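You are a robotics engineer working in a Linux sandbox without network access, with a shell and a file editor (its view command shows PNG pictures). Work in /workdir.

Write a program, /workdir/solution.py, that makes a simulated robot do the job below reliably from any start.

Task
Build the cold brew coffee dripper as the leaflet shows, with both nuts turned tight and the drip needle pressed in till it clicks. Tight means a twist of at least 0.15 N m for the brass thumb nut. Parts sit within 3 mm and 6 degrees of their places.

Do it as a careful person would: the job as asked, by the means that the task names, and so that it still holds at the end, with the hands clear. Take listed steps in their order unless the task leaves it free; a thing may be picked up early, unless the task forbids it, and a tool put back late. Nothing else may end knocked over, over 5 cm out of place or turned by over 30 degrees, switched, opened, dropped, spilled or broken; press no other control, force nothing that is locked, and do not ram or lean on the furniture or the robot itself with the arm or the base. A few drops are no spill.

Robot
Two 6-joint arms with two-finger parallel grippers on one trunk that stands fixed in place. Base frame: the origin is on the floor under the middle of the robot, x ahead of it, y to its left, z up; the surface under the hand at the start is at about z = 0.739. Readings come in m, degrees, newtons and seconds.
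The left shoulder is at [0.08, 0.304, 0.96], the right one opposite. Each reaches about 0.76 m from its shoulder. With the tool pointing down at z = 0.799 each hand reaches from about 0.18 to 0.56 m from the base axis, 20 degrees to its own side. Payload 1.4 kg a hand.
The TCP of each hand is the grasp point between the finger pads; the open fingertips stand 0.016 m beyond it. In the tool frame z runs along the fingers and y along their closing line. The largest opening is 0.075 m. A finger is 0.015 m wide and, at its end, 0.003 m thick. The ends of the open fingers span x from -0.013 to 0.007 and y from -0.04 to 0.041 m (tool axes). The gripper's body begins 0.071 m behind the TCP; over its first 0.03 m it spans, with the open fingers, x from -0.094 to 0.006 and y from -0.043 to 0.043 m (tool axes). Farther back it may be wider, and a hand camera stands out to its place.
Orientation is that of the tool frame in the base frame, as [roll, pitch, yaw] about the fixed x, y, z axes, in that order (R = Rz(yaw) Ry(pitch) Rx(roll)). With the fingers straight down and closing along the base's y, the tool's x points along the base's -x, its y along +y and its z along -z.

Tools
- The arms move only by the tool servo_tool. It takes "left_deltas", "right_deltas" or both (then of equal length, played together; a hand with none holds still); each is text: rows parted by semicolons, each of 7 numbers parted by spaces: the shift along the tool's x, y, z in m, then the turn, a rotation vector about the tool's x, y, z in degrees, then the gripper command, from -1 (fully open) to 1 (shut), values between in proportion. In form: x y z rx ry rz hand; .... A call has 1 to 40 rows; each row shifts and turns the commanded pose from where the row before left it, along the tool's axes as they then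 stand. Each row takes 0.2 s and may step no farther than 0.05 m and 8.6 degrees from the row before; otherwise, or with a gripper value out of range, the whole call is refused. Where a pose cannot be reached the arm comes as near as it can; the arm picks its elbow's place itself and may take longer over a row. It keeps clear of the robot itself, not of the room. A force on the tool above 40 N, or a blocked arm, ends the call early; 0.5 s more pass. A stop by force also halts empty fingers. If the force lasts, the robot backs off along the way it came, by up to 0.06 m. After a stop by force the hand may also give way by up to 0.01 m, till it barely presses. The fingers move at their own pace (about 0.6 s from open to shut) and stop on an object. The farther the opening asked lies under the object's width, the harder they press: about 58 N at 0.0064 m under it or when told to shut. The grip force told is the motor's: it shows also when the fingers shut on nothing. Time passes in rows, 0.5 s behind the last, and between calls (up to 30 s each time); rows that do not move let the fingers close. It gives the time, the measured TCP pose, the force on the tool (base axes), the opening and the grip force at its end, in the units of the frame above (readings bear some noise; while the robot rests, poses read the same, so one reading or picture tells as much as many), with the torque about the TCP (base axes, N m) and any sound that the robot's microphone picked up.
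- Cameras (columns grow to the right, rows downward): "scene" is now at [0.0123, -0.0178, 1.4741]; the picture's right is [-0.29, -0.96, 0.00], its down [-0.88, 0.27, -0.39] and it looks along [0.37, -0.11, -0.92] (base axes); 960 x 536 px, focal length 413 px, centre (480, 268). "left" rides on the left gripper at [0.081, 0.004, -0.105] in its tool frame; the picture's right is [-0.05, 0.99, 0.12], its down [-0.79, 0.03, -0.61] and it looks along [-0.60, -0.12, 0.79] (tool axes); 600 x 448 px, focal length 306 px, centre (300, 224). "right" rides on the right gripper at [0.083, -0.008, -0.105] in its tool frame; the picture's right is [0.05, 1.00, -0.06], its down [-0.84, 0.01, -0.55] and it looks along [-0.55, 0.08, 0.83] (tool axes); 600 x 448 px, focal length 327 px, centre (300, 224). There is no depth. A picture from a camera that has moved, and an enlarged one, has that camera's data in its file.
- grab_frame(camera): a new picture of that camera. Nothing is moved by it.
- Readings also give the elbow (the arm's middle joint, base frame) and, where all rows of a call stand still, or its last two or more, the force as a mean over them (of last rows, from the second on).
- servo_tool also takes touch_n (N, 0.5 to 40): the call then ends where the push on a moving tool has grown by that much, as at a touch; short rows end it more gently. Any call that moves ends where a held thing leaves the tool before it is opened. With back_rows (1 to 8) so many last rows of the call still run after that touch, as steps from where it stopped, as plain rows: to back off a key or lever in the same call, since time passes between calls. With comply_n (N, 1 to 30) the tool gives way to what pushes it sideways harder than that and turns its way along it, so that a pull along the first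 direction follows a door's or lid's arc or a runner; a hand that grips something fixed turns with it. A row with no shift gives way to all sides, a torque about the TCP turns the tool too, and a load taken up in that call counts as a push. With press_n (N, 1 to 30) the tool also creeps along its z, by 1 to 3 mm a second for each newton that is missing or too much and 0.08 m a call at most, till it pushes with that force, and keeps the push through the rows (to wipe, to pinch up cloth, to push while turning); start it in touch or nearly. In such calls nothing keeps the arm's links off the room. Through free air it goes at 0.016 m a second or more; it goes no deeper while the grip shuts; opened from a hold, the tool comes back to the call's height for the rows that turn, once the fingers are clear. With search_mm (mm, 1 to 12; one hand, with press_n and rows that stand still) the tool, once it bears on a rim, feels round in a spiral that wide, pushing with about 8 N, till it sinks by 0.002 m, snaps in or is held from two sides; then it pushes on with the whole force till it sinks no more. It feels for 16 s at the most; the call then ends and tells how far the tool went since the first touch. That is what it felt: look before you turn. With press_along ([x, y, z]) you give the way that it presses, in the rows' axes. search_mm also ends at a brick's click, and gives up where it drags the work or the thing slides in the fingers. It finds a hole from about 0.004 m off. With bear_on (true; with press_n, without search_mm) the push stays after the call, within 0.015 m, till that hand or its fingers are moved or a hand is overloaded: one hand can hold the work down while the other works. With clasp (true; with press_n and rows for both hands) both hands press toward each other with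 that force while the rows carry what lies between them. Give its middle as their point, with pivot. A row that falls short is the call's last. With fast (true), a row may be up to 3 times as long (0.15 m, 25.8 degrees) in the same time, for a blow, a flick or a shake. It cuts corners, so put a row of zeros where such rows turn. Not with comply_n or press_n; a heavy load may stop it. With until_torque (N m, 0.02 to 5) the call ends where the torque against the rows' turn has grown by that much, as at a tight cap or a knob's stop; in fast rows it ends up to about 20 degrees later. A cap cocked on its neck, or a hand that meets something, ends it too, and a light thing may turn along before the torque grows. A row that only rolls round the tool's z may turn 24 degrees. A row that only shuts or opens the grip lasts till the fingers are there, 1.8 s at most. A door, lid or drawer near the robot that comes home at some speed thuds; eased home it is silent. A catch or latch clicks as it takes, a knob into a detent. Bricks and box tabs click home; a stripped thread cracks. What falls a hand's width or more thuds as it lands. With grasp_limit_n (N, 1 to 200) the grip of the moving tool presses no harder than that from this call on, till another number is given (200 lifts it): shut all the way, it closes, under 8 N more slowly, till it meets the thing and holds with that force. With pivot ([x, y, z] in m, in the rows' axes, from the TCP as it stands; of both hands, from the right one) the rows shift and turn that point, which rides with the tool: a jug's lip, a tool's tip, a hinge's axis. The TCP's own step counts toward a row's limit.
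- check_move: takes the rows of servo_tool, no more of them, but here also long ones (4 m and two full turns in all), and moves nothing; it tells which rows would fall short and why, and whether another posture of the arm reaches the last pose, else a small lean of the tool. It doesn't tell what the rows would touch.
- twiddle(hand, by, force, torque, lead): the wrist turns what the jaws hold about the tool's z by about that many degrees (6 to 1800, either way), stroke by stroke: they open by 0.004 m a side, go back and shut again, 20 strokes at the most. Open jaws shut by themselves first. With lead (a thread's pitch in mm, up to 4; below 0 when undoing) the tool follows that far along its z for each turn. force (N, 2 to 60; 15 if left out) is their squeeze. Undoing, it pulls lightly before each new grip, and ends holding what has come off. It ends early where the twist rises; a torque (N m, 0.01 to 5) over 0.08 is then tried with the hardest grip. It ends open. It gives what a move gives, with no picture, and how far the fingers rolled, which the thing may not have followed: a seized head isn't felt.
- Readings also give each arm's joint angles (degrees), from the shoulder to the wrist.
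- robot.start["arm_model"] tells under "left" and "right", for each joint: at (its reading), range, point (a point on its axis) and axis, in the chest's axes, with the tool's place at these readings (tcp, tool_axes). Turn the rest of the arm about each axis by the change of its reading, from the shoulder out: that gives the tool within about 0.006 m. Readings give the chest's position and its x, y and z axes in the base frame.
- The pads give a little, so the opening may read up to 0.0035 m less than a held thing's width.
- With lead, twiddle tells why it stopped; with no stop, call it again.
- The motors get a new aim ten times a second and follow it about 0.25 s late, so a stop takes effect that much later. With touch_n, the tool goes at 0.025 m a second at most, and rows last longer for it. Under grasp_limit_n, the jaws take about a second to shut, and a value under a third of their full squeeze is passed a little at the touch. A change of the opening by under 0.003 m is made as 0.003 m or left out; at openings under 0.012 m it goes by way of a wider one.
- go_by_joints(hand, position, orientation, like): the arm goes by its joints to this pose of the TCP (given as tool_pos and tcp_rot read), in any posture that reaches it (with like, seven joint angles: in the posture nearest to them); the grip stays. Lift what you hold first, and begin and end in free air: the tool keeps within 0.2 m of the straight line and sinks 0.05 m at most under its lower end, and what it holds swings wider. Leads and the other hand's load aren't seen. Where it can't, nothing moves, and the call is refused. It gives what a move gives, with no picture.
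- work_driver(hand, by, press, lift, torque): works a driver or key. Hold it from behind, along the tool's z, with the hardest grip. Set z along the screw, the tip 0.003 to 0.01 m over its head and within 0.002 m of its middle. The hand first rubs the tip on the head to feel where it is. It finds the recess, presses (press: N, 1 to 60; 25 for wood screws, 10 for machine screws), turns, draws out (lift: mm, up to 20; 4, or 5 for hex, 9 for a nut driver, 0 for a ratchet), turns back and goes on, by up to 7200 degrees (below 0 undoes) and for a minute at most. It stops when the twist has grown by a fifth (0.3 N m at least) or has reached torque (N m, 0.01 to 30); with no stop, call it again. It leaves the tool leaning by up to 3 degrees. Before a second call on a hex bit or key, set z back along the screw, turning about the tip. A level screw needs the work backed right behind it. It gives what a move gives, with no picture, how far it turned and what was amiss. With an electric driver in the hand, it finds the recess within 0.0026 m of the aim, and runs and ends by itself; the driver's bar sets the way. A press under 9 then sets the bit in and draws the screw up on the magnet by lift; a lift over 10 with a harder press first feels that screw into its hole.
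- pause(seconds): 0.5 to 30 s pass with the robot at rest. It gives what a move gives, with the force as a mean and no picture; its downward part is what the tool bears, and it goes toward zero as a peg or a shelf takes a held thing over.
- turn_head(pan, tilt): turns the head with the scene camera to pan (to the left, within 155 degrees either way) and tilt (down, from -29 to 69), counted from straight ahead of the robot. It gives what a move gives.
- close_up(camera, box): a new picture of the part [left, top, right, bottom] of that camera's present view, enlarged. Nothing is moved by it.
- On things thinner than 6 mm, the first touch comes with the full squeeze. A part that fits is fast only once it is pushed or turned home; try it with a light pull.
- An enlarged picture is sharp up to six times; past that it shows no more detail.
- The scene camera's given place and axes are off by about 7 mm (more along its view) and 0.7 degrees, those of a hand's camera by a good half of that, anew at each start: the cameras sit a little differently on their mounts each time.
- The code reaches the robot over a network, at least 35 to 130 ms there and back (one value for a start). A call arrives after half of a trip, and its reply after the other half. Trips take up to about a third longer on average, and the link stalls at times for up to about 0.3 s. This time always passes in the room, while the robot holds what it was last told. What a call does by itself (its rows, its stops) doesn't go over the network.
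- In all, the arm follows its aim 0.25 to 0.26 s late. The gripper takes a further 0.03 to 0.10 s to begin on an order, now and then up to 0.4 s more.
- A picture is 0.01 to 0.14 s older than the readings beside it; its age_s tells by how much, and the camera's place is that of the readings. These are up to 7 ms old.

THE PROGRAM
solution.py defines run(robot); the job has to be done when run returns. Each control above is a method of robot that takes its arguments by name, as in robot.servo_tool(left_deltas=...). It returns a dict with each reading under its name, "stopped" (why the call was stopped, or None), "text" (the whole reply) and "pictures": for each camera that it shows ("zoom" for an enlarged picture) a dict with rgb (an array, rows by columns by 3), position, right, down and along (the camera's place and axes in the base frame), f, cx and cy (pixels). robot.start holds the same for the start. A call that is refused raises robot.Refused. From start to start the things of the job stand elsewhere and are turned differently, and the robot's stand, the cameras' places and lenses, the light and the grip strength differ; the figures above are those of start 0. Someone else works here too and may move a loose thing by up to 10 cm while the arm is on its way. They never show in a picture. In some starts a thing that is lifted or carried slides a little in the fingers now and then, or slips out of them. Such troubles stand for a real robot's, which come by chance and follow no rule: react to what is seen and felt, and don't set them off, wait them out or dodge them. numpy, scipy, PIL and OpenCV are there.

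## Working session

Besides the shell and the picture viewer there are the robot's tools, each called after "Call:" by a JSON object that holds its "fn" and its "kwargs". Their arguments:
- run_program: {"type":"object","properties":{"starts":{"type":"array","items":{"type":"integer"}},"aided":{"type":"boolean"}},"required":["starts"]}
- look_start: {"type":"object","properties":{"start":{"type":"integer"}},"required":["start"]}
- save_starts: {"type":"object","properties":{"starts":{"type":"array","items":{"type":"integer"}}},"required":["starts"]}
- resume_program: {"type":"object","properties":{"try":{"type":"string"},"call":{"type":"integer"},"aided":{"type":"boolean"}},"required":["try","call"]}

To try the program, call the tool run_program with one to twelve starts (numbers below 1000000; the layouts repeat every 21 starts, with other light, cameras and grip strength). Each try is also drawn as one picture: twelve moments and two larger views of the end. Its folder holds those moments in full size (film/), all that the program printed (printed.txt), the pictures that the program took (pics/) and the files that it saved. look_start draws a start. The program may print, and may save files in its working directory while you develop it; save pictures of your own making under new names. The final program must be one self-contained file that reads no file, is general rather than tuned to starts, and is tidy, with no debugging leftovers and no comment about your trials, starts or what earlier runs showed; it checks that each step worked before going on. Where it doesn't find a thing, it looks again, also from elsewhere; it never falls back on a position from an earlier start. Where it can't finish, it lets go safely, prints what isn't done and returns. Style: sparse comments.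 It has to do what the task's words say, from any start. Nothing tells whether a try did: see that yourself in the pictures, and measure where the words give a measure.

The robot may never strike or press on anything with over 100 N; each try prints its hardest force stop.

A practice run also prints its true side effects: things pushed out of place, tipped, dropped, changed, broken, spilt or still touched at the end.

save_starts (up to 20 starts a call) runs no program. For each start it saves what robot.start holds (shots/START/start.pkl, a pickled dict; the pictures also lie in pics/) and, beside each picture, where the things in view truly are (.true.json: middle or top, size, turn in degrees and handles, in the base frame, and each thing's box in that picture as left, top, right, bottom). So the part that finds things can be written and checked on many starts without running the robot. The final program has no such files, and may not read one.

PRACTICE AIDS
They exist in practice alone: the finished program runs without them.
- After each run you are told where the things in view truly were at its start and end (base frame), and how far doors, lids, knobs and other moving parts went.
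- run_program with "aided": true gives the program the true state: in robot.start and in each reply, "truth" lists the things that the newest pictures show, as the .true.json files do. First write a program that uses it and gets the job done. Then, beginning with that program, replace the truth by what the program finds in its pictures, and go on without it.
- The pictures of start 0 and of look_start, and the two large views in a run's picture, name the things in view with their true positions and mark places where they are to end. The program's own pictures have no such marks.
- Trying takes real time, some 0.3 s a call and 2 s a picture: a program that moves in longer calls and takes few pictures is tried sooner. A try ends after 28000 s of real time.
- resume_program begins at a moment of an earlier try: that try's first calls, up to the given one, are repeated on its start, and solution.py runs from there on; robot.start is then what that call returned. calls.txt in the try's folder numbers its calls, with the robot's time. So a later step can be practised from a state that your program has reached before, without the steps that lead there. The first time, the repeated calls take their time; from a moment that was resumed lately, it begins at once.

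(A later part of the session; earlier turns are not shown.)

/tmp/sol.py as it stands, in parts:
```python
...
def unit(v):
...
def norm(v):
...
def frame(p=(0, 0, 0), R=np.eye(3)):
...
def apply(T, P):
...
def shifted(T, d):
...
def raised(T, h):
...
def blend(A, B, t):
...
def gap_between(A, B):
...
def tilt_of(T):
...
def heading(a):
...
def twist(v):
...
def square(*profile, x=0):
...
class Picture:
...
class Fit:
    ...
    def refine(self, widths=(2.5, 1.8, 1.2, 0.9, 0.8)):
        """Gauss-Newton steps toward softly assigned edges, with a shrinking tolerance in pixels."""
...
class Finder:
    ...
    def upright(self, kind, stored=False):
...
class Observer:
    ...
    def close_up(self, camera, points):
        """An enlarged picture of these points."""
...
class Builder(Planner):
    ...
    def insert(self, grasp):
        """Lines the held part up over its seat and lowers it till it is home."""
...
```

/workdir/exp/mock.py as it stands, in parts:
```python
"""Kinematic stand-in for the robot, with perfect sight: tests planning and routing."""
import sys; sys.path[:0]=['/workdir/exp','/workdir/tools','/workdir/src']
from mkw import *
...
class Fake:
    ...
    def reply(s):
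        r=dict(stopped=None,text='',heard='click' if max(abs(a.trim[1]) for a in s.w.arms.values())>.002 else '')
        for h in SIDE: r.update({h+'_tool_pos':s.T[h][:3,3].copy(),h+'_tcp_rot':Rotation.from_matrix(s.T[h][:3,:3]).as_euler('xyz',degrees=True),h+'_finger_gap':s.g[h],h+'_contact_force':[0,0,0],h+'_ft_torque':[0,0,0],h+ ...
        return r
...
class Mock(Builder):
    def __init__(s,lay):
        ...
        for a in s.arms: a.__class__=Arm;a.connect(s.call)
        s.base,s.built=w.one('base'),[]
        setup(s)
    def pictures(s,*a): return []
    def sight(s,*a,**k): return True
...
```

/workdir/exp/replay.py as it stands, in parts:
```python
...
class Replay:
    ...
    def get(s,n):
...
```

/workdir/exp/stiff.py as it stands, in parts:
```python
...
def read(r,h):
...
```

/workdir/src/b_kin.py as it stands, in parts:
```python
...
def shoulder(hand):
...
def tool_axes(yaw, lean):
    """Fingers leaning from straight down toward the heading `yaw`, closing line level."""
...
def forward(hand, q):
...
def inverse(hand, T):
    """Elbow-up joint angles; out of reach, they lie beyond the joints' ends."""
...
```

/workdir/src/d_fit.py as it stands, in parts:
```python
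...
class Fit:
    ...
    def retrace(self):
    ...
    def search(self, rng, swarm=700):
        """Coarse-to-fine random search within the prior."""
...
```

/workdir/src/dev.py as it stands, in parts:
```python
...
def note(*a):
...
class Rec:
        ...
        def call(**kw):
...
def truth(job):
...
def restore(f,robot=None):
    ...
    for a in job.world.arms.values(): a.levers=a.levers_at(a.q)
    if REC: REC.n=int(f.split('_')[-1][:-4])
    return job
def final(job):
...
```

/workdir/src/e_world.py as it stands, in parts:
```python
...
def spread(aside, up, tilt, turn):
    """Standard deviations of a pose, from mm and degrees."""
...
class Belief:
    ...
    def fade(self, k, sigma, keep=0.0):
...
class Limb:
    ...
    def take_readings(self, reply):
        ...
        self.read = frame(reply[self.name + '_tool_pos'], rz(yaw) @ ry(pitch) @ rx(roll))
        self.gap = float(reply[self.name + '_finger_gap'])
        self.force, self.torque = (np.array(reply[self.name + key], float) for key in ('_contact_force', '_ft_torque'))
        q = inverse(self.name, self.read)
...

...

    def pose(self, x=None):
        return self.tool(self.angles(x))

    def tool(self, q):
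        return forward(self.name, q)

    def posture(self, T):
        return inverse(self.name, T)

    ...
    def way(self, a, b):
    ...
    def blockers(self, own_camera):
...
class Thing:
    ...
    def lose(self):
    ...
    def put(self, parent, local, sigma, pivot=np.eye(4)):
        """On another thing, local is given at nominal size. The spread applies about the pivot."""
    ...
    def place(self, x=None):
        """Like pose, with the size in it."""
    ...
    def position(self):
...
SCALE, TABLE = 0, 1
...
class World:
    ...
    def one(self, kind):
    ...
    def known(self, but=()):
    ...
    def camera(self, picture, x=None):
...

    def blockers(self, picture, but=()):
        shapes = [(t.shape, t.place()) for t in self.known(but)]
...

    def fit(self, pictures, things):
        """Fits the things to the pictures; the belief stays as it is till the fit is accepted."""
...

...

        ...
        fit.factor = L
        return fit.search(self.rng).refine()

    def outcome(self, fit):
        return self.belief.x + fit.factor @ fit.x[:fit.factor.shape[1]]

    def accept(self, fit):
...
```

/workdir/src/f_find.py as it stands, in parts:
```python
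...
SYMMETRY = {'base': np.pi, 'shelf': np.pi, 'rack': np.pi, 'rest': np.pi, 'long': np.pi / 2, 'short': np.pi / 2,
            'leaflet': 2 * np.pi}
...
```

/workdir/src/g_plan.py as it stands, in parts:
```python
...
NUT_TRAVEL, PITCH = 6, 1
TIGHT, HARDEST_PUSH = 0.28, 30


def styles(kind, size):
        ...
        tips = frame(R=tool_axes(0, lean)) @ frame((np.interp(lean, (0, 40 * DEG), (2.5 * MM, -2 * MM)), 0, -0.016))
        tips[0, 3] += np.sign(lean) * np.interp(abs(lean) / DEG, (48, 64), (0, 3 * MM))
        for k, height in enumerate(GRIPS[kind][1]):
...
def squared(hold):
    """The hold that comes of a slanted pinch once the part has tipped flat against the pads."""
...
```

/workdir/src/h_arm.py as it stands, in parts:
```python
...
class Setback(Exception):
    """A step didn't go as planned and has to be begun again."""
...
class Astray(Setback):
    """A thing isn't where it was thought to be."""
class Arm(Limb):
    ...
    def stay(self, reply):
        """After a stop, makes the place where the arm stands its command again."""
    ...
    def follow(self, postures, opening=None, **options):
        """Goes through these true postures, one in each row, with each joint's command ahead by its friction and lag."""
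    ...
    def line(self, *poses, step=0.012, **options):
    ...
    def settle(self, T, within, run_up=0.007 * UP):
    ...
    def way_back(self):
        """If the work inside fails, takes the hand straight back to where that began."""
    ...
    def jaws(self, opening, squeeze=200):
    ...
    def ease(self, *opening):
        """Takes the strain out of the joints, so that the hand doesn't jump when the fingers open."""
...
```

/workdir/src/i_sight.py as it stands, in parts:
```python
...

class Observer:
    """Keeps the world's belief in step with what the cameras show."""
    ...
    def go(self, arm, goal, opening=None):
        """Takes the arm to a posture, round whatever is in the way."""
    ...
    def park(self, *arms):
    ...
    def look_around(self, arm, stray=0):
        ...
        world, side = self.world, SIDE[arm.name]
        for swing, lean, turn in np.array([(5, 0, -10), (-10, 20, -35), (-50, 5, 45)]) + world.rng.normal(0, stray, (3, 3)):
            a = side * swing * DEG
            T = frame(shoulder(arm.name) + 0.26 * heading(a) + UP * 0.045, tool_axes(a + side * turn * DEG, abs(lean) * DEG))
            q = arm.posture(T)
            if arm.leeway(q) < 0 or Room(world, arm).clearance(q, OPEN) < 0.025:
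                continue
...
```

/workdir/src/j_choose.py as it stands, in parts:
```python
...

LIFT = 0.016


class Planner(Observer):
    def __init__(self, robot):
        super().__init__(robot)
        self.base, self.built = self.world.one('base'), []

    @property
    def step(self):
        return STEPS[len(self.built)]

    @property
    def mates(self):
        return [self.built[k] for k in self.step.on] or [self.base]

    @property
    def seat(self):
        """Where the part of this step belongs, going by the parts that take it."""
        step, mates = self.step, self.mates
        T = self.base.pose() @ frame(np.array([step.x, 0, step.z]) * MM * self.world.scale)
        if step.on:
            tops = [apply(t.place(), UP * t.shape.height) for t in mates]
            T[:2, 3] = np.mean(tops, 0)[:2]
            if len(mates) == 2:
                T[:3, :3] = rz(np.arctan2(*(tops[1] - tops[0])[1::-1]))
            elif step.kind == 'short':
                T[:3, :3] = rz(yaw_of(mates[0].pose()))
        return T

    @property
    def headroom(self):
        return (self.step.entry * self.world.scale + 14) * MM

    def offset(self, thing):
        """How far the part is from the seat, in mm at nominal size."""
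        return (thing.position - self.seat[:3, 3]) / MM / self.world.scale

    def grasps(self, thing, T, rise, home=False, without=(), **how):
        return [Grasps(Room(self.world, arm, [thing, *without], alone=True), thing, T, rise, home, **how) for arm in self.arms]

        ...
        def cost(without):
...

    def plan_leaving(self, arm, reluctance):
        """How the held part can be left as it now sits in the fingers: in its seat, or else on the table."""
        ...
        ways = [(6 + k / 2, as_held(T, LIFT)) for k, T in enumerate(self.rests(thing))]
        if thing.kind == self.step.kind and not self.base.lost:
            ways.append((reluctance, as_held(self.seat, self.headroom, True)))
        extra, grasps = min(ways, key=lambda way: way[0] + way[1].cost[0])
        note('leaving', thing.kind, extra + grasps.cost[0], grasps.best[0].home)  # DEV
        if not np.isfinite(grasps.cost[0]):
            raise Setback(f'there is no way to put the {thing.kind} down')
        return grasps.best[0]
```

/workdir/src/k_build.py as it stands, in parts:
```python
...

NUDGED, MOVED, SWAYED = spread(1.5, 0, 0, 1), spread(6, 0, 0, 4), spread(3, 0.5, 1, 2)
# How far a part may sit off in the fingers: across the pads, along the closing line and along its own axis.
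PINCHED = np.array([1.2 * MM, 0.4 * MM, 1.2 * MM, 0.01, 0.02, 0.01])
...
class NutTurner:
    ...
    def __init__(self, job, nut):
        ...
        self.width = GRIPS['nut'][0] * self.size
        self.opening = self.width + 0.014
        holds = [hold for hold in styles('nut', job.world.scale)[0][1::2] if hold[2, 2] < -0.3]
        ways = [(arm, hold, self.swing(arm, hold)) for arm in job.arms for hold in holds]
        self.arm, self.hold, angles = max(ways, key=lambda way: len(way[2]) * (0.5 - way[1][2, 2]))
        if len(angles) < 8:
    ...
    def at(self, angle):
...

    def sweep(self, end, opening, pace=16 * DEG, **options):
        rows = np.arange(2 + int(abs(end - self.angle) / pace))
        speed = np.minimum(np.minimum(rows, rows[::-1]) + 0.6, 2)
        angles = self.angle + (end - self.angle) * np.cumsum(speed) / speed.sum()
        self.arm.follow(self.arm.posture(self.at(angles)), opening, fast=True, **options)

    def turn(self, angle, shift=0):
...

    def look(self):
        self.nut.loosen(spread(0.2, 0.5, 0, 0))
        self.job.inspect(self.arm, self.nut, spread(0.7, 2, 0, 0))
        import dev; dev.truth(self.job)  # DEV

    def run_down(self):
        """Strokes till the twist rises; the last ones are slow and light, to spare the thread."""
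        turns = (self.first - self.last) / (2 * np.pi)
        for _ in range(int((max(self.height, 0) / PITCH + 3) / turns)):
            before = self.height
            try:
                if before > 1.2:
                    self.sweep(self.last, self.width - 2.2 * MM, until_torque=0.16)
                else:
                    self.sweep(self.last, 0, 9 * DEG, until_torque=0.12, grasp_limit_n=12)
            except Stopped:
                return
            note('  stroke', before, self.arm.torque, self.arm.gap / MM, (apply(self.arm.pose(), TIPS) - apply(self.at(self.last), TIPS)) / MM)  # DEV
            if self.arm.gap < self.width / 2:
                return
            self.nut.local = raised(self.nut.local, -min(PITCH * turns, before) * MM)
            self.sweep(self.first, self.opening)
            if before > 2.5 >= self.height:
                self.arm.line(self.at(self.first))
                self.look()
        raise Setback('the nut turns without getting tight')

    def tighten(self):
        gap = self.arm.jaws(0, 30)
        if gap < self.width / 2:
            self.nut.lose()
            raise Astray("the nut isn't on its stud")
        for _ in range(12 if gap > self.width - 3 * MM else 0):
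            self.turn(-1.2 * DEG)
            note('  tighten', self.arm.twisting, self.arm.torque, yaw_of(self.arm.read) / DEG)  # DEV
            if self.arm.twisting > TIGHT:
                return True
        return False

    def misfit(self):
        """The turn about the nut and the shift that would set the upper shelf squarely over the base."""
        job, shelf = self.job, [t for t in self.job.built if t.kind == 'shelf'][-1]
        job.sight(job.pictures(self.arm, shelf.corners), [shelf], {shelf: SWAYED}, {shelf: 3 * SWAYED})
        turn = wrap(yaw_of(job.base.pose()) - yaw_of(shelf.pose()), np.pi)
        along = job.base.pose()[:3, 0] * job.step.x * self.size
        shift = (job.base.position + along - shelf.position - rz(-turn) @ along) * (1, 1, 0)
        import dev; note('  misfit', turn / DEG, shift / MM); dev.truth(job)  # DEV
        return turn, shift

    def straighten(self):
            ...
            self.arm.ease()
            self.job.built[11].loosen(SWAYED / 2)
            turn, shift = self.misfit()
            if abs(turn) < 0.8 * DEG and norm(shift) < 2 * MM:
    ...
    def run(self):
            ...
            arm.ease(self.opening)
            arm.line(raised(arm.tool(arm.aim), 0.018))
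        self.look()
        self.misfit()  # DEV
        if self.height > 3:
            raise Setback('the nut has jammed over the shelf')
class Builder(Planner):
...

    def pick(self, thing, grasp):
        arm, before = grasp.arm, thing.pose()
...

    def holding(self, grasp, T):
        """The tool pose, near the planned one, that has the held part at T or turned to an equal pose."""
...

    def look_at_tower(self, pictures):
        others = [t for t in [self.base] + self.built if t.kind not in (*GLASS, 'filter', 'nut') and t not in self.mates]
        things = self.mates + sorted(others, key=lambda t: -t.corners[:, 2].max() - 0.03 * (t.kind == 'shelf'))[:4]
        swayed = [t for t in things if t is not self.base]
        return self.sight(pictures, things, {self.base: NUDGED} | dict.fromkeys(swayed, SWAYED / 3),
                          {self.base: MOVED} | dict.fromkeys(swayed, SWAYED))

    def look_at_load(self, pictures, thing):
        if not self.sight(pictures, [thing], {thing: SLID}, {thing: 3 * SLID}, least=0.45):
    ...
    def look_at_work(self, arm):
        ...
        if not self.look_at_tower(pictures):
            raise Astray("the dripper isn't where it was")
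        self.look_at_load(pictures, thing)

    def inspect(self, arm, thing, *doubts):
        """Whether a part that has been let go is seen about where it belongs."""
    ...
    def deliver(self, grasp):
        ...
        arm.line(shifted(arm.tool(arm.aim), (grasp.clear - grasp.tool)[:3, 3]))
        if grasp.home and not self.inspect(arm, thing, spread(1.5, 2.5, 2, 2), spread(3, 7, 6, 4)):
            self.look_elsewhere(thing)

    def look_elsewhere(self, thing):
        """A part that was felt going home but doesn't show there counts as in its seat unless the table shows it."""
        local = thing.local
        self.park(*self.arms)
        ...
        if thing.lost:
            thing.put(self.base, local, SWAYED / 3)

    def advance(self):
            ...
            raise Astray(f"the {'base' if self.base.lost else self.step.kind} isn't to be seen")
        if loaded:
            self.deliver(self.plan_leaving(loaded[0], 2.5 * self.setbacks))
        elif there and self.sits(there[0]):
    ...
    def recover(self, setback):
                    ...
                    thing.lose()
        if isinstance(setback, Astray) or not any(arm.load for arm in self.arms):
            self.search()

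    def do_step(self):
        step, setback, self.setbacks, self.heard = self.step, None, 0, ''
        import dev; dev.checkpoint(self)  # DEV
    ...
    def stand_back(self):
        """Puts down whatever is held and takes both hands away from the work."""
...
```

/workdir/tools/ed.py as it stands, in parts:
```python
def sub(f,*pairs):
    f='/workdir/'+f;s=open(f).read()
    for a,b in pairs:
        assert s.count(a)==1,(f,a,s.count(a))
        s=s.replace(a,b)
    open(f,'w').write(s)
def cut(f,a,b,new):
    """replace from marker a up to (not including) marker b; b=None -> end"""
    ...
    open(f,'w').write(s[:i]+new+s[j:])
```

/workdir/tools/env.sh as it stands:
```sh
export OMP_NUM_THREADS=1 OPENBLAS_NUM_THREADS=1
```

```bash
cd /workdir && sed -n '/def find_lost/,$p' src/f_find.py; sed -n '/^class Fit/,$p' src/d_fit.py
```

```text
    def find_lost(self, lenient=False, kinds=SEARCH_ORDER):
        self.lenient = lenient
        for thing in sorted(self.world.all(*kinds), key=lambda t: SEARCH_ORDER.index(t.kind)):
            if thing.local is None:
                getattr(self, 'find_' + thing.kind, self.find_part)(thing)

    def review(self):
        """Looks for what is lost and for what no longer shows where it was."""
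        gone = []
        for thing in [t for t in self.world.loose() if t.kind != 'leaflet']:
            self.free = self.uncovered(thing)
            mark, fit = self.mark(thing)
            note('review', thing.kind, mark, fit.shown)  # DEV
            gone += [thing] * bool(fit.shown > 0.5 and mark < LEAST_MARK.get(thing.kind, 1.0) - 0.2)
        for thing in gone:
            thing.lose()
        self.find_lost()
        for thing in gone:
            if thing.lost:
                thing.lay(thing.last, spread(2, 0, 0, 1))
class Fit:
    """Finds the parameters, each of unit variance about zero, that lay shapes' edges on those of pictures.

    views holds each picture with its blockers; model(x) gives for each the shapes' transforms into its camera.
    """

    def __init__(self, views, shapes, model, count):
        self.views, self.shapes, self.model, self.x = views, shapes, model, np.zeros(count)
        self.information = np.eye(count)
        self.slopes = (np.array([model(0.01 * e) for e in np.eye(count)]) - model(self.x)) * 100
        self.retrace()

    def retrace(self):
        self.traces = []
        for v, ((picture, blockers), places) in enumerate(zip(self.views, self.model(self.x))):
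            blockers = list(zip(self.shapes, np.linalg.inv(places))) + blockers
            traces = [Trace(picture, v, k, shape, places[k], blockers) for k, shape in enumerate(self.shapes)]
            self.traces += [t for t in traces if len(t.edges) > 3]
        self.place()

    def place(self):
        places = self.model(self.x)
        for t in self.traces:
            t.place(places[t.view, t.index], self.slopes[:, t.view, t.index])

    def search(self, rng, swarm=700):
        """Coarse-to-fine random search within the prior."""
        if not self.traces:
            return self
        thin = max(1, sum(len(t.uv) for t in self.traces) // 500)
        picks = [slice(None, None, min(thin, 1 + len(t.uv) // 60)) for t in self.traces]
        across = np.vstack([t.across[k] for t, k in zip(self.traces, picks)])
        gain, axes = np.linalg.eigh(across.T @ across / len(across))
        if gain.sum() < 1.5:
            return self
        top = int(np.clip(np.ceil(np.log2(np.sqrt(gain.sum()) / 3 + 1e-3)), 0, 4))
        X = 1.3 * rng.standard_normal((2 * swarm, len(self.x)))
        X[0] = self.x
        X = self.x + (X - self.x) @ (axes * (gain > 0.05)) @ axes.T
        for level in np.repeat(np.arange(top, -1, -1), 2):
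            score = -0.004 * len(across) * np.sum(X ** 2, 1)
            moves = (X - self.x).astype(np.float32)
            for t, k in zip(self.traces, picks):
                uv = np.tensordot(moves, t.motion[k].astype(np.float32), (1, 2)) + t.uv[k].astype(np.float32)
                score += t.picture.strength(uv, t.normal[k], level).sum(1)
            best = X[np.argsort(-score)[:swarm // 14]]
            spread = 0.7 * (gain > 0.05) / np.sqrt(1 + np.maximum(gain, 0) / 4.0 ** level)
            X = np.repeat(best, 13, 0)
            X = np.vstack([best, X + (rng.standard_normal(X.shape) * spread) @ axes.T])
        self.x = best[0]
        self.retrace()
        return self

    def refine(self, widths=(2.5, 1.8, 1.2, 0.9, 0.8)):
        """Gauss-Newton steps toward softly assigned edges, with a shrinking tolerance in pixels."""
        for width in widths:
            found = [t.picture.crossings(t.uv, t.normal, int(3 * width + 2)) for t in self.traces]
            step = np.zeros(len(self.x))
            for _ in range(4):
                H, g = np.eye(len(self.x)), -self.x
                for t, (offset, strength) in zip(self.traces, found):
                    miss = offset - (t.across @ step)[:, None]
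                    near = strength * np.exp(-0.5 * (miss / width) ** 2)
                    total = near.sum(1) + 1e-9
                    aim = (near * offset).sum(1) / total
                    weight = total / (total + 0.25) / (1.0 + (0.4 * MM * t.picture.f / t.depth) ** 2)
                    H = H + t.across.T @ (weight[:, None] * t.across)
                    g = g + t.across.T @ (weight * aim)
                    t.support = (strength * np.exp(-0.5 * (miss / 1.2) ** 2)).max(1)
                step = np.linalg.solve(H, g)
            self.x, self.information = self.x + step, H
            self.place()
        return self

    def support(self, index=None, view=None):
        """How much of the visible outline lies on edges, and how many points that is of."""
        parts = [t.support for t in self.traces if index in (None, t.index) and view in (None, t.view)]
        if not parts:
            return 0.0, 0
        points = np.concatenate(parts)
        return float(points.mean()), len(points)
```

```bash
cd /workdir && python - <<'EOF'
import sys;sys.path.insert(0,'tools')
from ed import *
sub('src/g_plan.py',("np.interp(abs(lean) / DEG, (48, 64), (0, 3 * MM))","np.interp(abs(lean) / DEG, (30, 55, 70, 80), (0, 4.5, 4.5, 3)) * MM"))
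sub('src/e_world.py',("        self.gap = float(reply[self.name + '_finger_gap'])\n","        self.gap, self.squeeze = (float(reply[self.name + key]) for key in ('_finger_gap', '_grip_force'))\n"))
sub('src/i_sight.py',
("""        for swing, lean, turn in np.array([(5, 0, -10), (-10, 20, -35), (-50, 5, 45)]) + world.rng.normal(0, stray, (3, 3)):
            a = side * swing * DEG
            T = frame(shoulder(arm.name) + 0.26 * heading(a) + UP * 0.045, tool_axes(a + side * turn * DEG, abs(lean) * DEG))
            q = arm.posture(T)
""","""        for q in LOOKOUTS * (side, 1, 1, 1, 1, side):
            q = (q + world.rng.normal(0, stray, 6) * (1, 0, 0, 0, 0, 1) - world.rng.uniform(0, stray) * np.eye(6)[3]) * DEG
"""),
("class Observer:","LOOKOUTS = np.array([(7, 7, 92, 81, 0, -12), (-4, -3, 104, 62, -11, -31), (-22, 49, 27, 72, 0, 0), (-57, 11, 87, 80, 4, 52)])\n\n\nclass Observer:"))
EOF
cat > exp/t.py <<'EOF'
from replay import *
for swing, lean, turn in [(5, 0, -10), (-10, 20, -35), (-50, 5, 45)]:
    a=swing*DEG;print(inverse('left',frame(shoulder('left') + 0.26 * heading(a) + UP * 0.045, tool_axes(a + turn * DEG, abs(lean) * DEG)))/DEG)
for q in LOOKOUTS: print(forward('left',q*DEG)[:3,3])
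EOF
python exp/t.py
```

```text
[ 3.56  7.02 91.45 81.53 -0.   -8.56]
[ -7.94  -9.59 107.19  66.21 -11.9  -35.36]
[-45.77   1.21  97.    78.     3.26  40.67]
[0.32 0.34 1.  ]
[0.35 0.27 0.99]
[0.55 0.1  1.02]
[0.21 0.03 1.  ]
```

```bash
cd /workdir && python - <<'EOF'
import sys;sys.path.insert(0,'tools')
from ed import *
sub('src/i_sight.py',("[(7, 7, 92, 81, 0, -12), (-4, -3, 104, 62, -11, -31), (-22, 49, 27, 72, 0, 0), (-57, 11, 87, 80, 4, 52)]","[(4, 7, 91, 81, 0, -9), (-8, -10, 107, 66, -12, -35), (-22, 49, 27, 72, 0, 0), (-46, 1, 97, 78, 3, 41)]"))
sub('src/j_choose.py',
("LIFT = 0.016\n\n",'''LIFT = 0.016


class Tower:
    """The posts and what they carry. Each storey can tip, shear and twist in the play of its posts."""

    STOREYS = (('long', 26, 145), ('short', 155, 225))

    def __init__(self, base):
        self.base, self.belief = base, base.world.belief

    @property
    def parts(self):
        parts = [t for t in self.base.world.things if t.parent is self.base and t.kind not in ('cup', 'beaker', 'funnel')]
        return sorted(parts, key=lambda t: -t.local[2, 3])

    @property
    def leans(self):
        return any(norm(self.belief.x[t.own[:2]]) > 6 * MM for t in self.parts if t.kind == 'shelf')

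    def loosen(self, sigma):
        for posts, foot, top in self.STOREYS:
            ways = np.zeros((3, len(self.belief.x)))
            for part in self.parts:
                x, _, z = part.local[:3, 3] / MM
                if part.kind == posts:
                    moves = [(0, foot - z, 0, 1, 0, 0), (z - foot, 0, 0, 0, 1, 0), (0, 0, 0, x / (foot - top), 0, 0.5)]
                elif z > foot - 1 and part.kind not in ('dish',) * (posts == 'short'):
                    moves = [(0, foot - z, 0, 1, 0, 0), (top - foot, 0, 0, 0, 0, 0), (0, x, 0, 0, 0, 1)]
                else:
                    continue
                ways[:, part.own] = moves * np.repeat((MM, 1), 3) @ np.kron(np.eye(2), part.local[:3, :3])
            self.belief.P += (ways.T * np.square(sigma)) @ ways

    def straighten(self):
        for part in self.parts:
            self.belief.fade(part.own, spread(0.5, 0.2, 0.2, 1))
        self.loosen(np.full(3, 0.4 * DEG))

'''),
("        self.base, self.built = self.world.one('base'), []\n","        self.base, self.built = self.world.one('base'), []\n        self.tower = Tower(self.base)\n"),
("    def plan_leaving(self, arm, reluctance):",'''    def plan_righting(self):
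        """A part and a grasp by which a free hand can bring the leaning tower upright."""
        parts = self.tower.parts
        for thing in [t for t in parts if t in self.built and t.kind not in ('filter', 'nut', 'needle')]:
            takings = self.grasps(thing, thing.pose(), 0)
            for arm, taking in zip(self.arms, takings):
                taking.cost += np.inf if arm.load else 0
            plan = self.plan({thing: takings}, [(self.grasps(thing, thing.nominal(), 0, without=parts), 0)])
            if plan:
                return plan[:2]
        return ()

    def plan_leaving(self, arm, reluctance):'''),
("""        if thing.kind == self.step.kind and not self.base.lost:
            ways.append((reluctance, as_held(self.seat, self.headroom, True)))
        extra, grasps = min(ways, key=lambda way: way[0] + way[1].cost[0])
        note('leaving', thing.kind, extra + grasps.cost[0], grasps.best[0].home)  # DEV
        if not np.isfinite(grasps.cost[0]):
            raise Setback(f'there is no way to put the {thing.kind} down')
""","""        if thing.kind == self.step.kind and not self.base.lost:
            ways.append((reluctance + 20 * self.tower.leans, as_held(self.seat, self.headroom, True)))
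        if not any(np.isfinite(grasps.cost[0]) for _, grasps in ways):
            raise Setback(f'there is no way to put the {thing.kind} down')
        extra, grasps = min(ways, key=lambda way: way[0] + way[1].cost[0])
        note('leaving', thing.kind, extra + grasps.cost[0], grasps.best[0].home)  # DEV
"""))
sub('src/e_world.py',("""    def pose(self, x=None):
        x = self.world.belief.x if x is None else x
        local = self.local
        if isinstance(self.parent, Thing):
            local = frame(local[:3, 3] * x[SCALE], local[:3, :3])
        under = self.parent.pose(x) if self.parent else frame((0, 0, x[TABLE]))
        return under @ local @ self.pivot @ twist(x[self.own]) @ inv(self.pivot)
""","""    def nominal(self, x=None):
        x = self.world.belief.x if x is None else x
        local = self.local
        if isinstance(self.parent, Thing):
            local = frame(local[:3, 3] * x[SCALE], local[:3, :3])
        return (self.parent.pose(x) if self.parent else frame((0, 0, x[TABLE]))) @ local

    def pose(self, x=None):
        x = self.world.belief.x if x is None else x
        return self.nominal(x) @ self.pivot @ twist(x[self.own]) @ inv(self.pivot)
"""))
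sub('src/k_build.py',
("NUDGED, MOVED, SWAYED = spread(1.5, 0, 0, 1), spread(6, 0, 0, 4), spread(3, 0.5, 1, 2)\n","NUDGED, MOVED, RATTLED = spread(1.5, 0, 0, 1), spread(6, 0, 0, 4), spread(0.6, 0.2, 0.25, 0.7)\nSWAYED, TIPPED = np.array([1.2, 1.2, 2.5]) * DEG, np.array([4, 3, 2.5]) * DEG\n"),
("""        swayed = [t for t in things if t is not self.base]
        return self.sight(pictures, things, {self.base: NUDGED} | dict.fromkeys(swayed, SWAYED / 3),
                          {self.base: MOVED} | dict.fromkeys(swayed, SWAYED))
""","""        doubts = [dict.fromkeys(things, k * RATTLED) | {self.base: shift, self.tower: sway}
                  for k, shift, sway in ((1, NUDGED, SWAYED / 4), (2, MOVED, SWAYED), (3, NUDGED, TIPPED))]
        return self.sight(pictures, things, *doubts)
"""),
("            thing.put(self.base, local, SWAYED / 3)","            thing.put(self.base, local, 2 * RATTLED)"),
("""            raise Astray("the dripper isn't where it was")
""","""            raise Astray("the dripper isn't where it was")
        if self.tower.leans:
            raise Setback('the dripper leans')
"""),
("""        if loaded:
            self.deliver(""","""        righting = self.tower.leans and self.plan_righting()
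        if righting:
            self.set_upright(*righting)
        elif loaded:
            self.deliver("""),
# nut
("key=lambda way: len(way[2]) * (0.5 - way[1][2, 2]))","key=lambda way: len(way[2]) * way[1][2, 2] ** 2)"),
("""    def sweep(self, end, opening, pace=16 * DEG, **options):
        rows = np.arange(2 + int(abs(end - self.angle) / pace))
        speed = np.minimum(np.minimum(rows, rows[::-1]) + 0.6, 2)
        angles = self.angle + (end - self.angle) * np.cumsum(speed) / speed.sum()
        self.arm.follow(self.arm.posture(self.at(angles)), opening, fast=True, **options)
""","""    def arc(self, end, pace):
        rows = np.arange(2 + int(abs((end - self.angle) / pace / self.hold[2, 2])))
        speed = np.minimum(np.minimum(rows, rows[::-1]) + 0.6, 2)
        return self.at(self.angle + (end - self.angle) * np.cumsum(speed) / speed.sum())

    def sweep(self, opening, pace, **options):
        self.arm.follow(self.arm.posture(self.arc(self.last, pace)), opening, fast=True, **options)

    def reach_back(self):
        \"\"\"Returns with the open fingers lifted, so that they don't drag on the shelf.\"\"\"
        poses = self.arc(self.first, 18 * DEG)
        self.arm.follow(self.arm.posture(np.r_[raised(poses, 6 * MM), poses[-1:]]), self.opening, fast=True)
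"""),
("self.opening = self.width + 0.014","self.opening = self.width + 0.018"),
("self.sweep(self.last, self.width - 2.2 * MM, until_torque=0.16)","self.sweep(self.width - 2.2 * MM, 17 * DEG, until_torque=0.16)"),
("self.sweep(self.last, 0, 9 * DEG, until_torque=0.12, grasp_limit_n=12)","self.sweep(0, 9 * DEG, until_torque=0.12, grasp_limit_n=12)"),
("self.arm.gap / MM, (apply","self.arm.gap / MM, self.arm.squeeze, (apply"),
("""            if self.arm.gap < self.width / 2:
                return
""","""            self.check_grip()
"""),
("""            self.sweep(self.first, self.opening)
            if before > 2.5 >= self.height:
                self.arm.line(self.at(self.first))
                self.look()
""","""            self.reach_back()
            if before > 2.5 >= self.height:
                self.job.call('pause', seconds=0.5)
                self.look()
"""),
("""        gap = self.arm.jaws(0, 30)
        if gap < self.width / 2:
            self.nut.lose()
            raise Astray("the nut isn't on its stud")
        for _ in range(12 if gap > self.width - 3 * MM else 0):
""","""        self.arm.jaws(0, 30)
        self.check_grip()
        for k in range(20):
"""),
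("""            if self.arm.twisting > TIGHT:
                return True
        return False
""","""            if not (k - 9) * 0.025 < self.arm.twisting < TIGHT:
                break
        return self.arm.twisting >= TIGHT
"""),
("""    def look(self):
        self.nut.loosen(spread(0.2, 0.5, 0, 0))
        self.job.inspect(self.arm, self.nut, spread(0.7, 2, 0, 0))
        import dev; dev.truth(self.job)  # DEV
""","""    def look(self):
        self.nut.loosen(spread(0.2, 0.5, 0, 0))
        self.job.inspect(self.arm, self.nut, spread(0.7, 2, 0, 0))
        import dev; dev.truth(self.job)  # DEV
        if self.job.tower.leans:
            raise Setback('the dripper leans')

    def check_grip(self):
        if self.arm.gap < self.width - 3 * MM or self.arm.squeeze < 1:
            raise Setback("the nut isn't between the fingers")
"""),
("""        job.sight(job.pictures(self.arm, shelf.corners), [shelf], {shelf: SWAYED}, {shelf: 3 * SWAYED})
""","""        job.tower.loosen(SWAYED * (0.4, 0.4, 1))
        shelf.loosen(RATTLED)
        job.look_at_tower(job.pictures(self.arm, shelf.corners))
"""),
("            self.job.built[11].loosen(SWAYED / 2)\n",""),
("""                self.sweep(self.first, self.opening)
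            else:""","""                self.reach_back()
            else:"""),
("""            arm.line(raised(arm.tool(arm.aim), 0.018))
        self.look()
        self.misfit()  # DEV
""","""            arm.line(raised(arm.tool(arm.aim), 0.018))
            job.confirm(arm, self.nut)
        self.misfit()  # DEV
"""),
("""        if grasp.home and not self.inspect(arm, thing, spread(1.5, 2.5, 2, 2), spread(3, 7, 6, 4)):
            self.look_elsewhere(thing)

    def look_elsewhere(self, thing):
        \"\"\"A part that was felt going home but doesn't show there counts as in its seat unless the table shows it.\"\"\"
""","""        if grasp.home:
            self.confirm(arm, thing)

    def confirm(self, arm, thing):
        \"\"\"A part that was felt going home but doesn't show there counts as in its seat unless the table shows it.\"\"\"
        if self.inspect(arm, thing, spread(1.5, 2.5, 2, 2), spread(3, 7, 6, 4)):
            return
"""))
cut('src/k_build.py',"    def pick(self, thing, grasp):","    def holding(self",'''    def take_hold(self, thing, grasp):
        """Closes the fingers on the part, and returns the tool's pose in the part's frame."""
        arm, before = grasp.arm, thing.pose()
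        hold, clear = inv(before) @ grasp.tool, inv(before) @ grasp.clear
        turning = spread(1, 1, 1, thing.kind in SYMMETRY or tilt_of(before) > 25 * DEG) > 0

        def give_up(why):
            if thing not in self.built:
                thing.lose()
            raise Astray(why)

        def look():
            thing.loosen(NUDGED / 3 * turning)
            if not self.sight(self.pictures(arm, thing.corners), [thing], {thing: MOVED * turning}):
                give_up(f'the {thing.kind} is no longer where it was')
            if np.max(np.divide(gap_between(before, thing.pose()), (0.012, 6 * DEG))) > 1:
                raise Astray(f'the {thing.kind} has been moved')

        self.park(*set(self.arms) - {arm})
        self.go(arm, arm.posture(grasp.clear), grasp.opening)
        look()
        arm.line(thing.pose() @ clear)
        with arm.way_back():
            if arm.posture(grasp.tool)[2] < STRETCHED:
                arm.line(thing.pose() @ blend(clear, hold, 0.5))
                look()
            arm.settle(thing.pose() @ hold, 1.4 * MM, 0.007 * unit((grasp.clear - grasp.tool)[:3, 3]))
            gap = arm.jaws(0)
            note(' gap', gap / MM, grasp.width / MM, (inv(thing.pose() @ hold) @ arm.pose())[:3, 3] / MM)  # DEV
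            if abs(gap + MM - grasp.width) > 4 * MM or gap < EMPTY:
                arm.jaws(grasp.opening)
                give_up(f'the fingers missed the {thing.kind}')
        return squared(hold)

    def let_go(self, grasp):
        grasp.arm.ease(grasp.opening)
        grasp.arm.line(shifted(grasp.arm.tool(grasp.arm.aim), (grasp.clear - grasp.tool)[:3, 3]))

    def pick(self, thing, grasp):
        arm, hold = grasp.arm, self.take_hold(thing, grasp)
        thing.put(arm, inv(hold), PINCHED, frame(apply(hold, (0, 0, 0.012)), np.c_[np.cross(hold[:3, 1], UP), hold[:3, 1], UP]))
        arm.load = thing
        arm.line(raised(arm.tool(arm.aim), grasp.rise), step=0.008)

    def set_upright(self, thing, grasp):
        hold = self.take_hold(thing, grasp)
        try:
            grasp.arm.line(thing.nominal() @ hold, step=0.002)
            self.tower.straighten()
        finally:
            self.let_go(grasp)
        self.look_at_tower(self.pictures(grasp.arm, np.vstack([t.corners for t in self.tower.parts[:4]])))
        import dev; dev.truth(self)  # DEV

''')
sub('src/g_plan.py',("TIGHT, HARDEST_PUSH = 0.28, 30\n","TIGHT, HARDEST_PUSH, STRETCHED = 0.28, 30, 48 * DEG\n"))
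sub('src/dev.py',("    if REC: REC.n=int","    import j_choose;job.tower=j_choose.Tower(job.base)\n    if REC: REC.n=int"))
s=open('exp/mock.py').read().replace("h+'_finger_gap':s.g[h],","h+'_finger_gap':s.g[h],h+'_grip_force':9,").replace("s.base,s.built=w.one('base'),[]","s.base,s.built=w.one('base'),[];s.tower=Tower(s.base)");open('exp/mock.py','w').write(s)
EOF
grep -n "SWAYED" src/*.py | cut -c1-120; grep -n -E "plan nut|sight#.*short,shelf" runs/029_start16/say.txt | sed -n 10,30p | cut -c1-130
```

```text
src/k_build.py:7:SWAYED, TIPPED = np.array([1.2, 1.2, 2.5]) * DEG, np.array([4, 3, 2.5]) * DEG
src/k_build.py:115:        job.tower.loosen(SWAYED * (0.4, 0.4, 1))
src/k_build.py:230:                  for k, shift, sway in ((1, NUDGED, SWAYED / 4), (2, MOVED, SWAYED), (3, NUDGED, TIP
427:495/796/1570     sight#145 short,shelf,short,dish,shelf 0.19 0.18 0.20 0.27/280 0.25/582 z2 11 d [-16.51 -9.24 0.53]
437:507/813/1603     sight#146 short,shelf,short,dish,shelf 0.20 0.19 0.18 0.26/379 0.15/645 z2 7 d [-0.1 -0.13 -1.08]
448:521/833/1648 plan nut 2.45 right [24. 22. 150. -26. 13. 17.] lean 37 37 home
453:531/850/1670     sight#149 short,shelf,short,dish,shelf 0.19 0.18 0.20 0.29/285 0.24/611 z2 9 d [-5.57 -10.7 -0.22]
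464:545/870/1708 plan nut 2.72 right [26. 23. 144. -15. 10. 17.] lean 31 31 home
469:555/886/1732     sight#152 short,shelf,short,dish,shelf 0.18 0.16 0.21 0.30/249 0.26/566 z2 14 d [-15.43 -8.95 -0. ]
480:569/907/1778 plan nut 3.11 left [-62. 49. 91. 11. 8. 17.] lean 31 31 home
485:580/945/1823     sight#155 short,shelf,short,dish,shelf 0.18 0.18 0.37 0.28/235 0.49/516 z2 44 d [-12.33 -21.82 1.58]
496:594/967/1858 plan nut 4.68 left [-27. 27. 142. -24. 1. 2.] lean 37 37 home
501:604/982/1878     sight#158 short,shelf,short,dish,shelf 0.17 0.19 0.36 0.23/193 0.48/501 z2 39 d [-19.24 -17.35 0.64]
512:618/1004/1915 plan nut 5.08 right [56. 72. 44. 50. -27. -60.] lean 31 31 home
517:629/1040/1962     sight#161 short,shelf,short,dish,shelf 0.17 0.17 0.22 0.28/290 0.27/557 z2 16 d [-5.16 -8.01 1.11]
528:643/1060/2002 plan nut 3.25 left [-64. 45. 106. -12. 13. 16.] lean 43 43 home
533:654/1096/2043     sight#164 short,shelf,short,dish,shelf 0.18 0.19 0.35 0.30/215 0.46/473 z2 33 d [-18.71 -23.95 0.85]
```

```bash
cd /workdir && python - <<'EOF'
import sys;sys.path.insert(0,'tools')
from ed import *
sub('src/j_choose.py',("elif z > foot - 1 and part.kind not in ('dish',) * (posts == 'short'):","elif z > top - 20:"))
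sub('src/k_build.py',("""        arm.ease(grasp.opening)
        arm.line(shifted(arm.tool(arm.aim), (grasp.clear - grasp.tool)[:3, 3]))
        if grasp.home""","""        self.let_go(grasp)
        if grasp.home"""))
EOF
cat > exp/t.py <<'EOF'
from replay import *
import os;os.chdir('/tmp')
d='/workdir/runs/029_start16';dev.OUT=sys.stdout
R=Replay(d,0,999)
for n in (495,531,580,629,654):
    job=dev.restore(d+'/state_394.pkl');w=job.world
    for a in job.arms: a.take_readings(R.get(n-2))
    ps=[Picture(R.get(k)['pictures'].get('zoom') or R.get(k)['pictures'][R.L[k][1]['camera']],R.L[k][1]['camera']) for k in (n-1,n)]
    print(job.look_at_tower(ps),job.tower.leans,[(inv(job.base.pose())@t.pose())[:2,3]/MM for t in w.all('shelf')])
    if n==495: print(job.plan_righting()[0].kind)
EOF
. tools/env.sh; timeout 300 python exp/t.py 2>&1 | cut -c1-200
```

```text
     sight#1 short,shelf,short,dish,shelf 0.19 0.18 0.25 0.43 0.32/241 0.59/530 z2 17 d [-15.89 -7.7 -0.19]
False False [array([-0.82,  0.7 ]), array([-0.05,  0.79])]
 plan shelf 0.658 left [-41. 29. 68. 60. 6. 14.] lean 24.1 24 [0. 0. 1. 0.4 -0.02 0.97]
shelf
     sight#2 short,shelf,short,dish,shelf 0.20 0.19 0.45 0.42 0.32/221 0.58/487 z2 60 d [-18.64 -14.42 -0.54]
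False False [array([-0.82,  0.7 ]), array([-0.05,  0.79])]
     sight#3 short,shelf,short,dish,shelf 0.17 0.17 0.42 0.48 0.29/204 0.68/517 z2 15 d [-14.12 -7.5 -0.62]
False False [array([-0.82,  0.7 ]), array([-0.05,  0.79])]
     sight#4 short,shelf,short,dish,shelf 0.19 0.18 0.25 0.49 0.32/225 0.68/519 z2 20 d [-15.92 -8.46 -1.78]
False False [array([-0.82,  0.7 ]), array([-0.05,  0.79])]
     sight#5 short,shelf,short,dish,shelf 0.18 0.17 0.45 0.46 0.23/166 0.65/530 z2 16 d [-16.5 -8.36 -0.74]
False False [array([-0.82,  0.7 ]), array([-0.05,  0.79])]
```

```bash
cd /workdir && cp /tmp/ov_004.jpg pics/a.jpg; cat > exp/t2.py <<'EOF'
from replay import *
d='/workdir/runs/029_start16';dev.OUT=sys.stdout
R=Replay(d,0,999)
class X: n=0;t=0
dev.REC=X;X.truth=R.L[629][2]['truth'];dev.truth(None)
EOF
python exp/t2.py
```

```text
0/0/0    truth s 1.020 [0.405, -0.024, 0.748] 155 nut [-60.  34.] [233.3 256.9] t12; dish [11. 19.] [181.4 205.9] t6; filter [10. 16.] [129.4 184.3] t6; glass [10. 15.] [125.5 194.1] t6; funnel [-0. -2.] [ 92.2 115.7] t0; beaker [ 0. -1.] [ 15.7 100. ] t0; cup [0. 0.] [11.8 44.1] t0; shelf [11. 14.] [142.2 160.8] t6 y-1; shelf [11. 29.] [218.6 243.1] t12 y-2; post [83. 21.] [154.9 248. ] t10 y0; post [-66.   8.] [ 12.7 170.6] t8 y0; post [-61.  24.] [154.9 248. ] t12 y0; post [77.  7.] [ 12.7 170.6] t8 y0;
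```

View /workdir/pics/a.jpg

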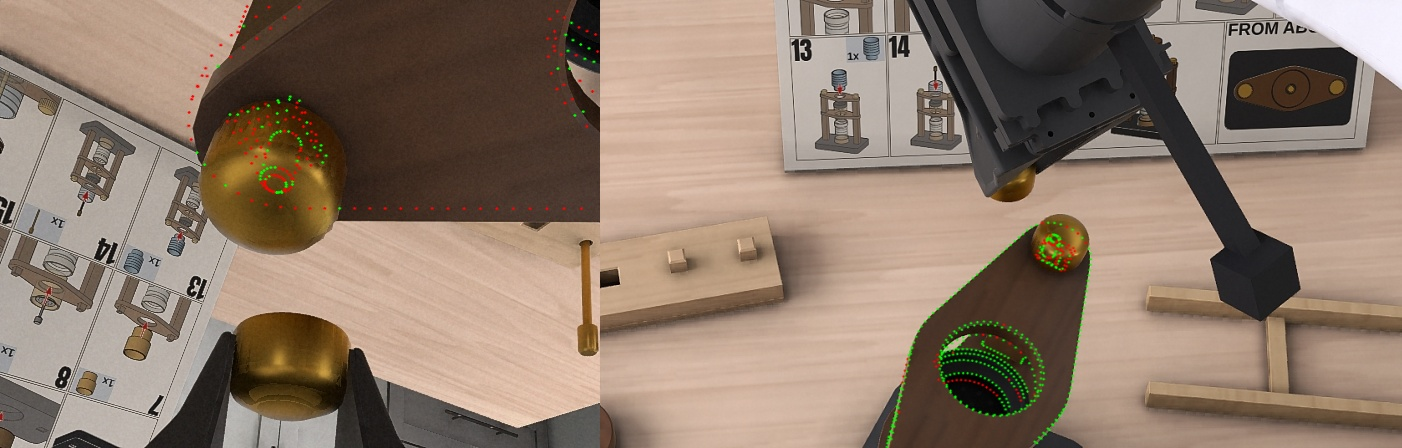

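```bash
cd /workdir && python - <<'EOF'
import sys;sys.path.insert(0,'tools')
from ed import *
sub('src/d_fit.py',("""    def search(self, rng, swarm=700):
        \"\"\"Coarse-to-fine random search within the prior.\"\"\"""","""    def search(self, rng, swarm=700, repeats=2):
        \"\"\"Coarse-to-fine random search within the prior; it is linear, so it is repeated after a long step.\"\"\""""),
("""        self.x = best[0]
        self.retrace()
        return self
""","""        pixels, self.x = np.abs(across @ (best[0] - self.x)).mean(), best[0]
        self.retrace()
        return self.search(rng, swarm, repeats - 1) if repeats and pixels > 15 else self
"""))
s=open('exp/t.py').read().replace("    ps=[","    nut=w.one('nut');nut.put(job.base,frame((job.step.x*MM,0,.236)),spread(.4,1,.2,0))\n    ps=[");open('exp/t.py','w').write(s)
EOF
. tools/env.sh; timeout 300 python exp/t.py 2>&1 | cut -c1-200
```

```text
     sight#1 short,shelf,short,dish,shelf 0.19 0.19 0.51 0.48 0.42/236 0.62/515 z2 54 d [-20.3 -10.85 -0.33]
False False [array([-0.82,  0.7 ]), array([-0.05,  0.79])]
 plan shelf 0.658 left [-41. 29. 68. 60. 6. 14.] lean 24.1 24 [0. 0. 1. 0.4 -0.02 0.97]
shelf
     sight#2 short,shelf,short,dish,shelf 0.18 0.19 0.53 0.49 0.40/228 0.67/523 z2 51 d [-19.6 -11.74 0.47]
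False False [array([-0.82,  0.7 ]), array([-0.05,  0.79])]
     sight#3 short,shelf,short,dish,shelf 0.17 0.19 0.54 0.48 0.41/200 0.66/519 z2 56 d [-16.21 -8.41 0.78]
False False [array([-0.82,  0.7 ]), array([-0.05,  0.79])]
     sight#4 short,shelf,short,dish,shelf 0.19 0.19 0.51 0.51 0.43/242 0.68/536 z2 21 d [-14.56 -7.65 -1.3 ]
False False [array([-0.82,  0.7 ]), array([-0.05,  0.79])]
     sight#5 short,shelf,short,dish,shelf 0.18 0.18 0.54 0.52 0.49/187 0.63/503 z2 51 d [-20.93 -15.91 -0.84]
False False [array([-0.82,  0.7 ]), array([-0.05,  0.79])]
```

```bash
cd /workdir && python -c "
import cv2,numpy as np
cv2.imwrite('pics/a.png',np.hstack([cv2.imread('/tmp/ov_%03d.jpg'%k)[:,:600] for k in (2,4,5)]))"
```

```text
(no output)
```

View /workdir/pics/a.png

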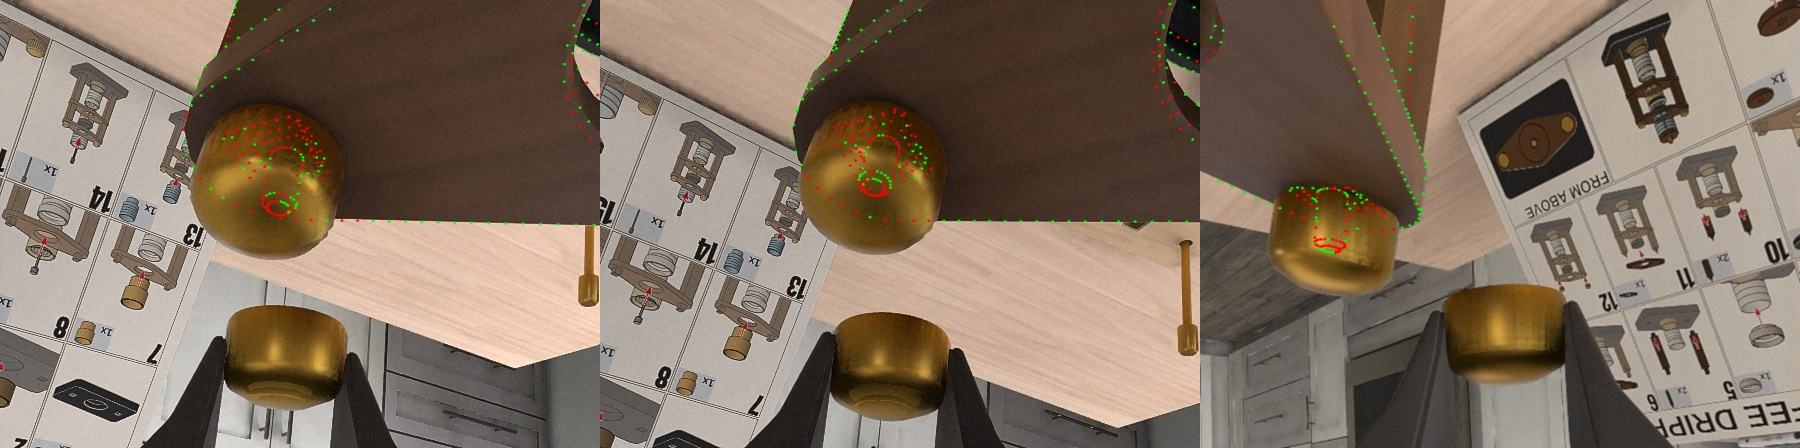

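```bash
cd /workdir && python - <<'EOF'
import sys;sys.path.insert(0,'tools')
from ed import *
cut('src/e_world.py',"    def blockers(self, picture, but=()):","    def fit(self, pictures",'''    def blockers(self, picture, but=(), x=None):
        """Whatever can hide something, each with the transform from the camera to it."""
        C, present = self.camera(picture, x), self.camera(picture)
        limbs = [pair for arm in self.arms.values() for pair in arm.blockers(arm.name == picture.camera)]
        return [(t.shape, np.linalg.inv(t.place(x)) @ C) for t in self.known(but)] + [(s, inv(T) @ present) for s, T in limbs]

''')
sub('src/e_world.py',("        return fit.search(self.rng).refine()\n","""        fit.search(self.rng)
        fit.views = [(p, self.blockers(p, things, self.outcome(fit))) for p in pictures]
        fit.retrace()
        return fit.refine()
"""))
EOF
. tools/env.sh; time timeout 300 python exp/t.py 2>&1 | cut -c1-200
```

```text
     sight#1 short,shelf,short,dish,shelf 0.19 0.19 0.63 0.62 0.65/91 0.68/368 z2 54 d [-20.23 -10.6 -0.23]
True True [array([ 1.41, 23.48]), array([ 1.3 , 10.64])]
 plan shelf 1.32 left [-50. 34. 59. 68. 18. 17.] lean 26.1 24 [0. 0. 1. 0.39 -0.03 0.97]
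shelf
     sight#2 short,shelf,short,dish,shelf 0.18 0.18 0.69 0.65/93 0.77/378 z2 50 d [-19.39 -11.22 -0.02]
True True [array([ 1.76, 24.34]), array([ 1.56, 11.96])]
     sight#3 short,shelf,short,dish,shelf 0.17 0.19 0.67 0.58/84 0.75/374 z2 45 d [-16.3 -9.47 -0.75]
True True [array([ 1.9, 23.2]), array([ 0.92, 12.37])]
     sight#4 short,shelf,short,dish,shelf 0.19 0.19 0.66 0.53/91 0.75/365 z2 50 d [-20.04 -12.9 0.23]
True True [array([ 1.06, 24.16]), array([ 2.05, 11.64])]
     sight#5 short,shelf,short,dish,shelf 0.18 0.18 0.71 0.65 0.74/72 0.76/350 z2 53 d [-20.71 -16.67 -1.39]
True True [array([ 0.72, 24.22]), array([ 1.22, 11.64])]
real	0m5.587s
user	0m5.307s
sys	0m0.163s
```

```bash
cd /workdir && python - <<'EOF'
import sys;sys.path.insert(0,'tools')
from ed import *
cut('src/k_build.py',"    def look_at_tower(self, pictures):","        doubts = [dict",'''    def look_at_tower(self, pictures):
        others = [t for t in self.built if t.kind not in (*GLASS, 'filter', 'nut') and t not in self.mates]
        others = sorted(others, key=lambda t: -t.corners[:, 2].max() - 0.03 * (t.kind == 'shelf'))[:4]
        things = list(dict.fromkeys(self.mates + others + [self.base]))
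''')
sub('src/k_build.py',("    def look_at_load(self",'''    def look_at_dripper(self, *arms):
        corners = np.vstack([t.corners for t in [self.base] + self.built])
        self.look_at_tower([self.close_up(camera, corners) for camera in [arm.name for arm in arms] + ['scene']])
        import dev; dev.truth(self); note('  sway', *[self.world.belief.x[t.own] / spread(1, 1, 1, 1) for t in self.tower.parts if t.kind == 'shelf'])  # DEV

    def look_at_load(self'''),
("""        self.look_at_tower(self.pictures(grasp.arm, np.vstack([t.corners for t in self.tower.parts[:4]])))
        import dev; dev.truth(self)  # DEV
""","        self.look_at_dripper(grasp.arm)\n"),
("        job.look_at_tower(job.pictures(self.arm, shelf.corners))\n","        job.look_at_dripper(self.arm)\n"),
("; dev.truth(job)  # DEV\n        return turn","  # DEV\n        return turn"),
("        righting = self.tower.leans and","""        if self.tower.leans:
            self.park(*self.arms)
            self.look_at_dripper()
        righting = self.tower.leans and"""),
("""        if isinstance(setback, Astray) or not any(arm.load for arm in self.arms):
            self.search()
""","""        if isinstance(setback, Astray) or not any(arm.load for arm in self.arms):
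            self.search()
        if isinstance(setback, Astray) and not self.base.lost:
            self.look_at_dripper()
"""))
EOF
cat > exp/res.py <<'EOF'
import sys; sys.path.insert(0,'/workdir/src')
from k_build import *
import dev, traceback
def resume(robot,f,n=None):
    robot=dev.Rec(robot);job=dev.restore('/workdir/runs/'+f+'.pkl',robot)
    if n:
        robot.n=n
        for a in job.arms: a.take_readings(robot.start);a.opening=a.gap
        for a in job.arms: a.stay(robot.start)
    return job
def steps(job,count):
    try:
        for _ in range(count): job.do_step()
        job.stand_back();dev.final(job)
    except Exception: note(traceback.format_exc());print(traceback.format_exc()[-600:])
EOF
cat > solution.py <<'EOF'
import sys; sys.path.insert(0,'/workdir/exp')
from res import *
dev.LIMIT=3000
def run(robot):
    job=resume(robot,'029_start16/state_394',462);w=job.world
    nut=min(w.all('nut'),key=lambda t:norm(t.position[:2]-(.619,-.42)))
    nut.put(job.base,frame((job.step.x*MM,0,.236)),spread(.4,1,.2,0))
    job.confirm(w.arms['right'],nut)
    steps(job,5)
EOF
```

```text
(no output)
```

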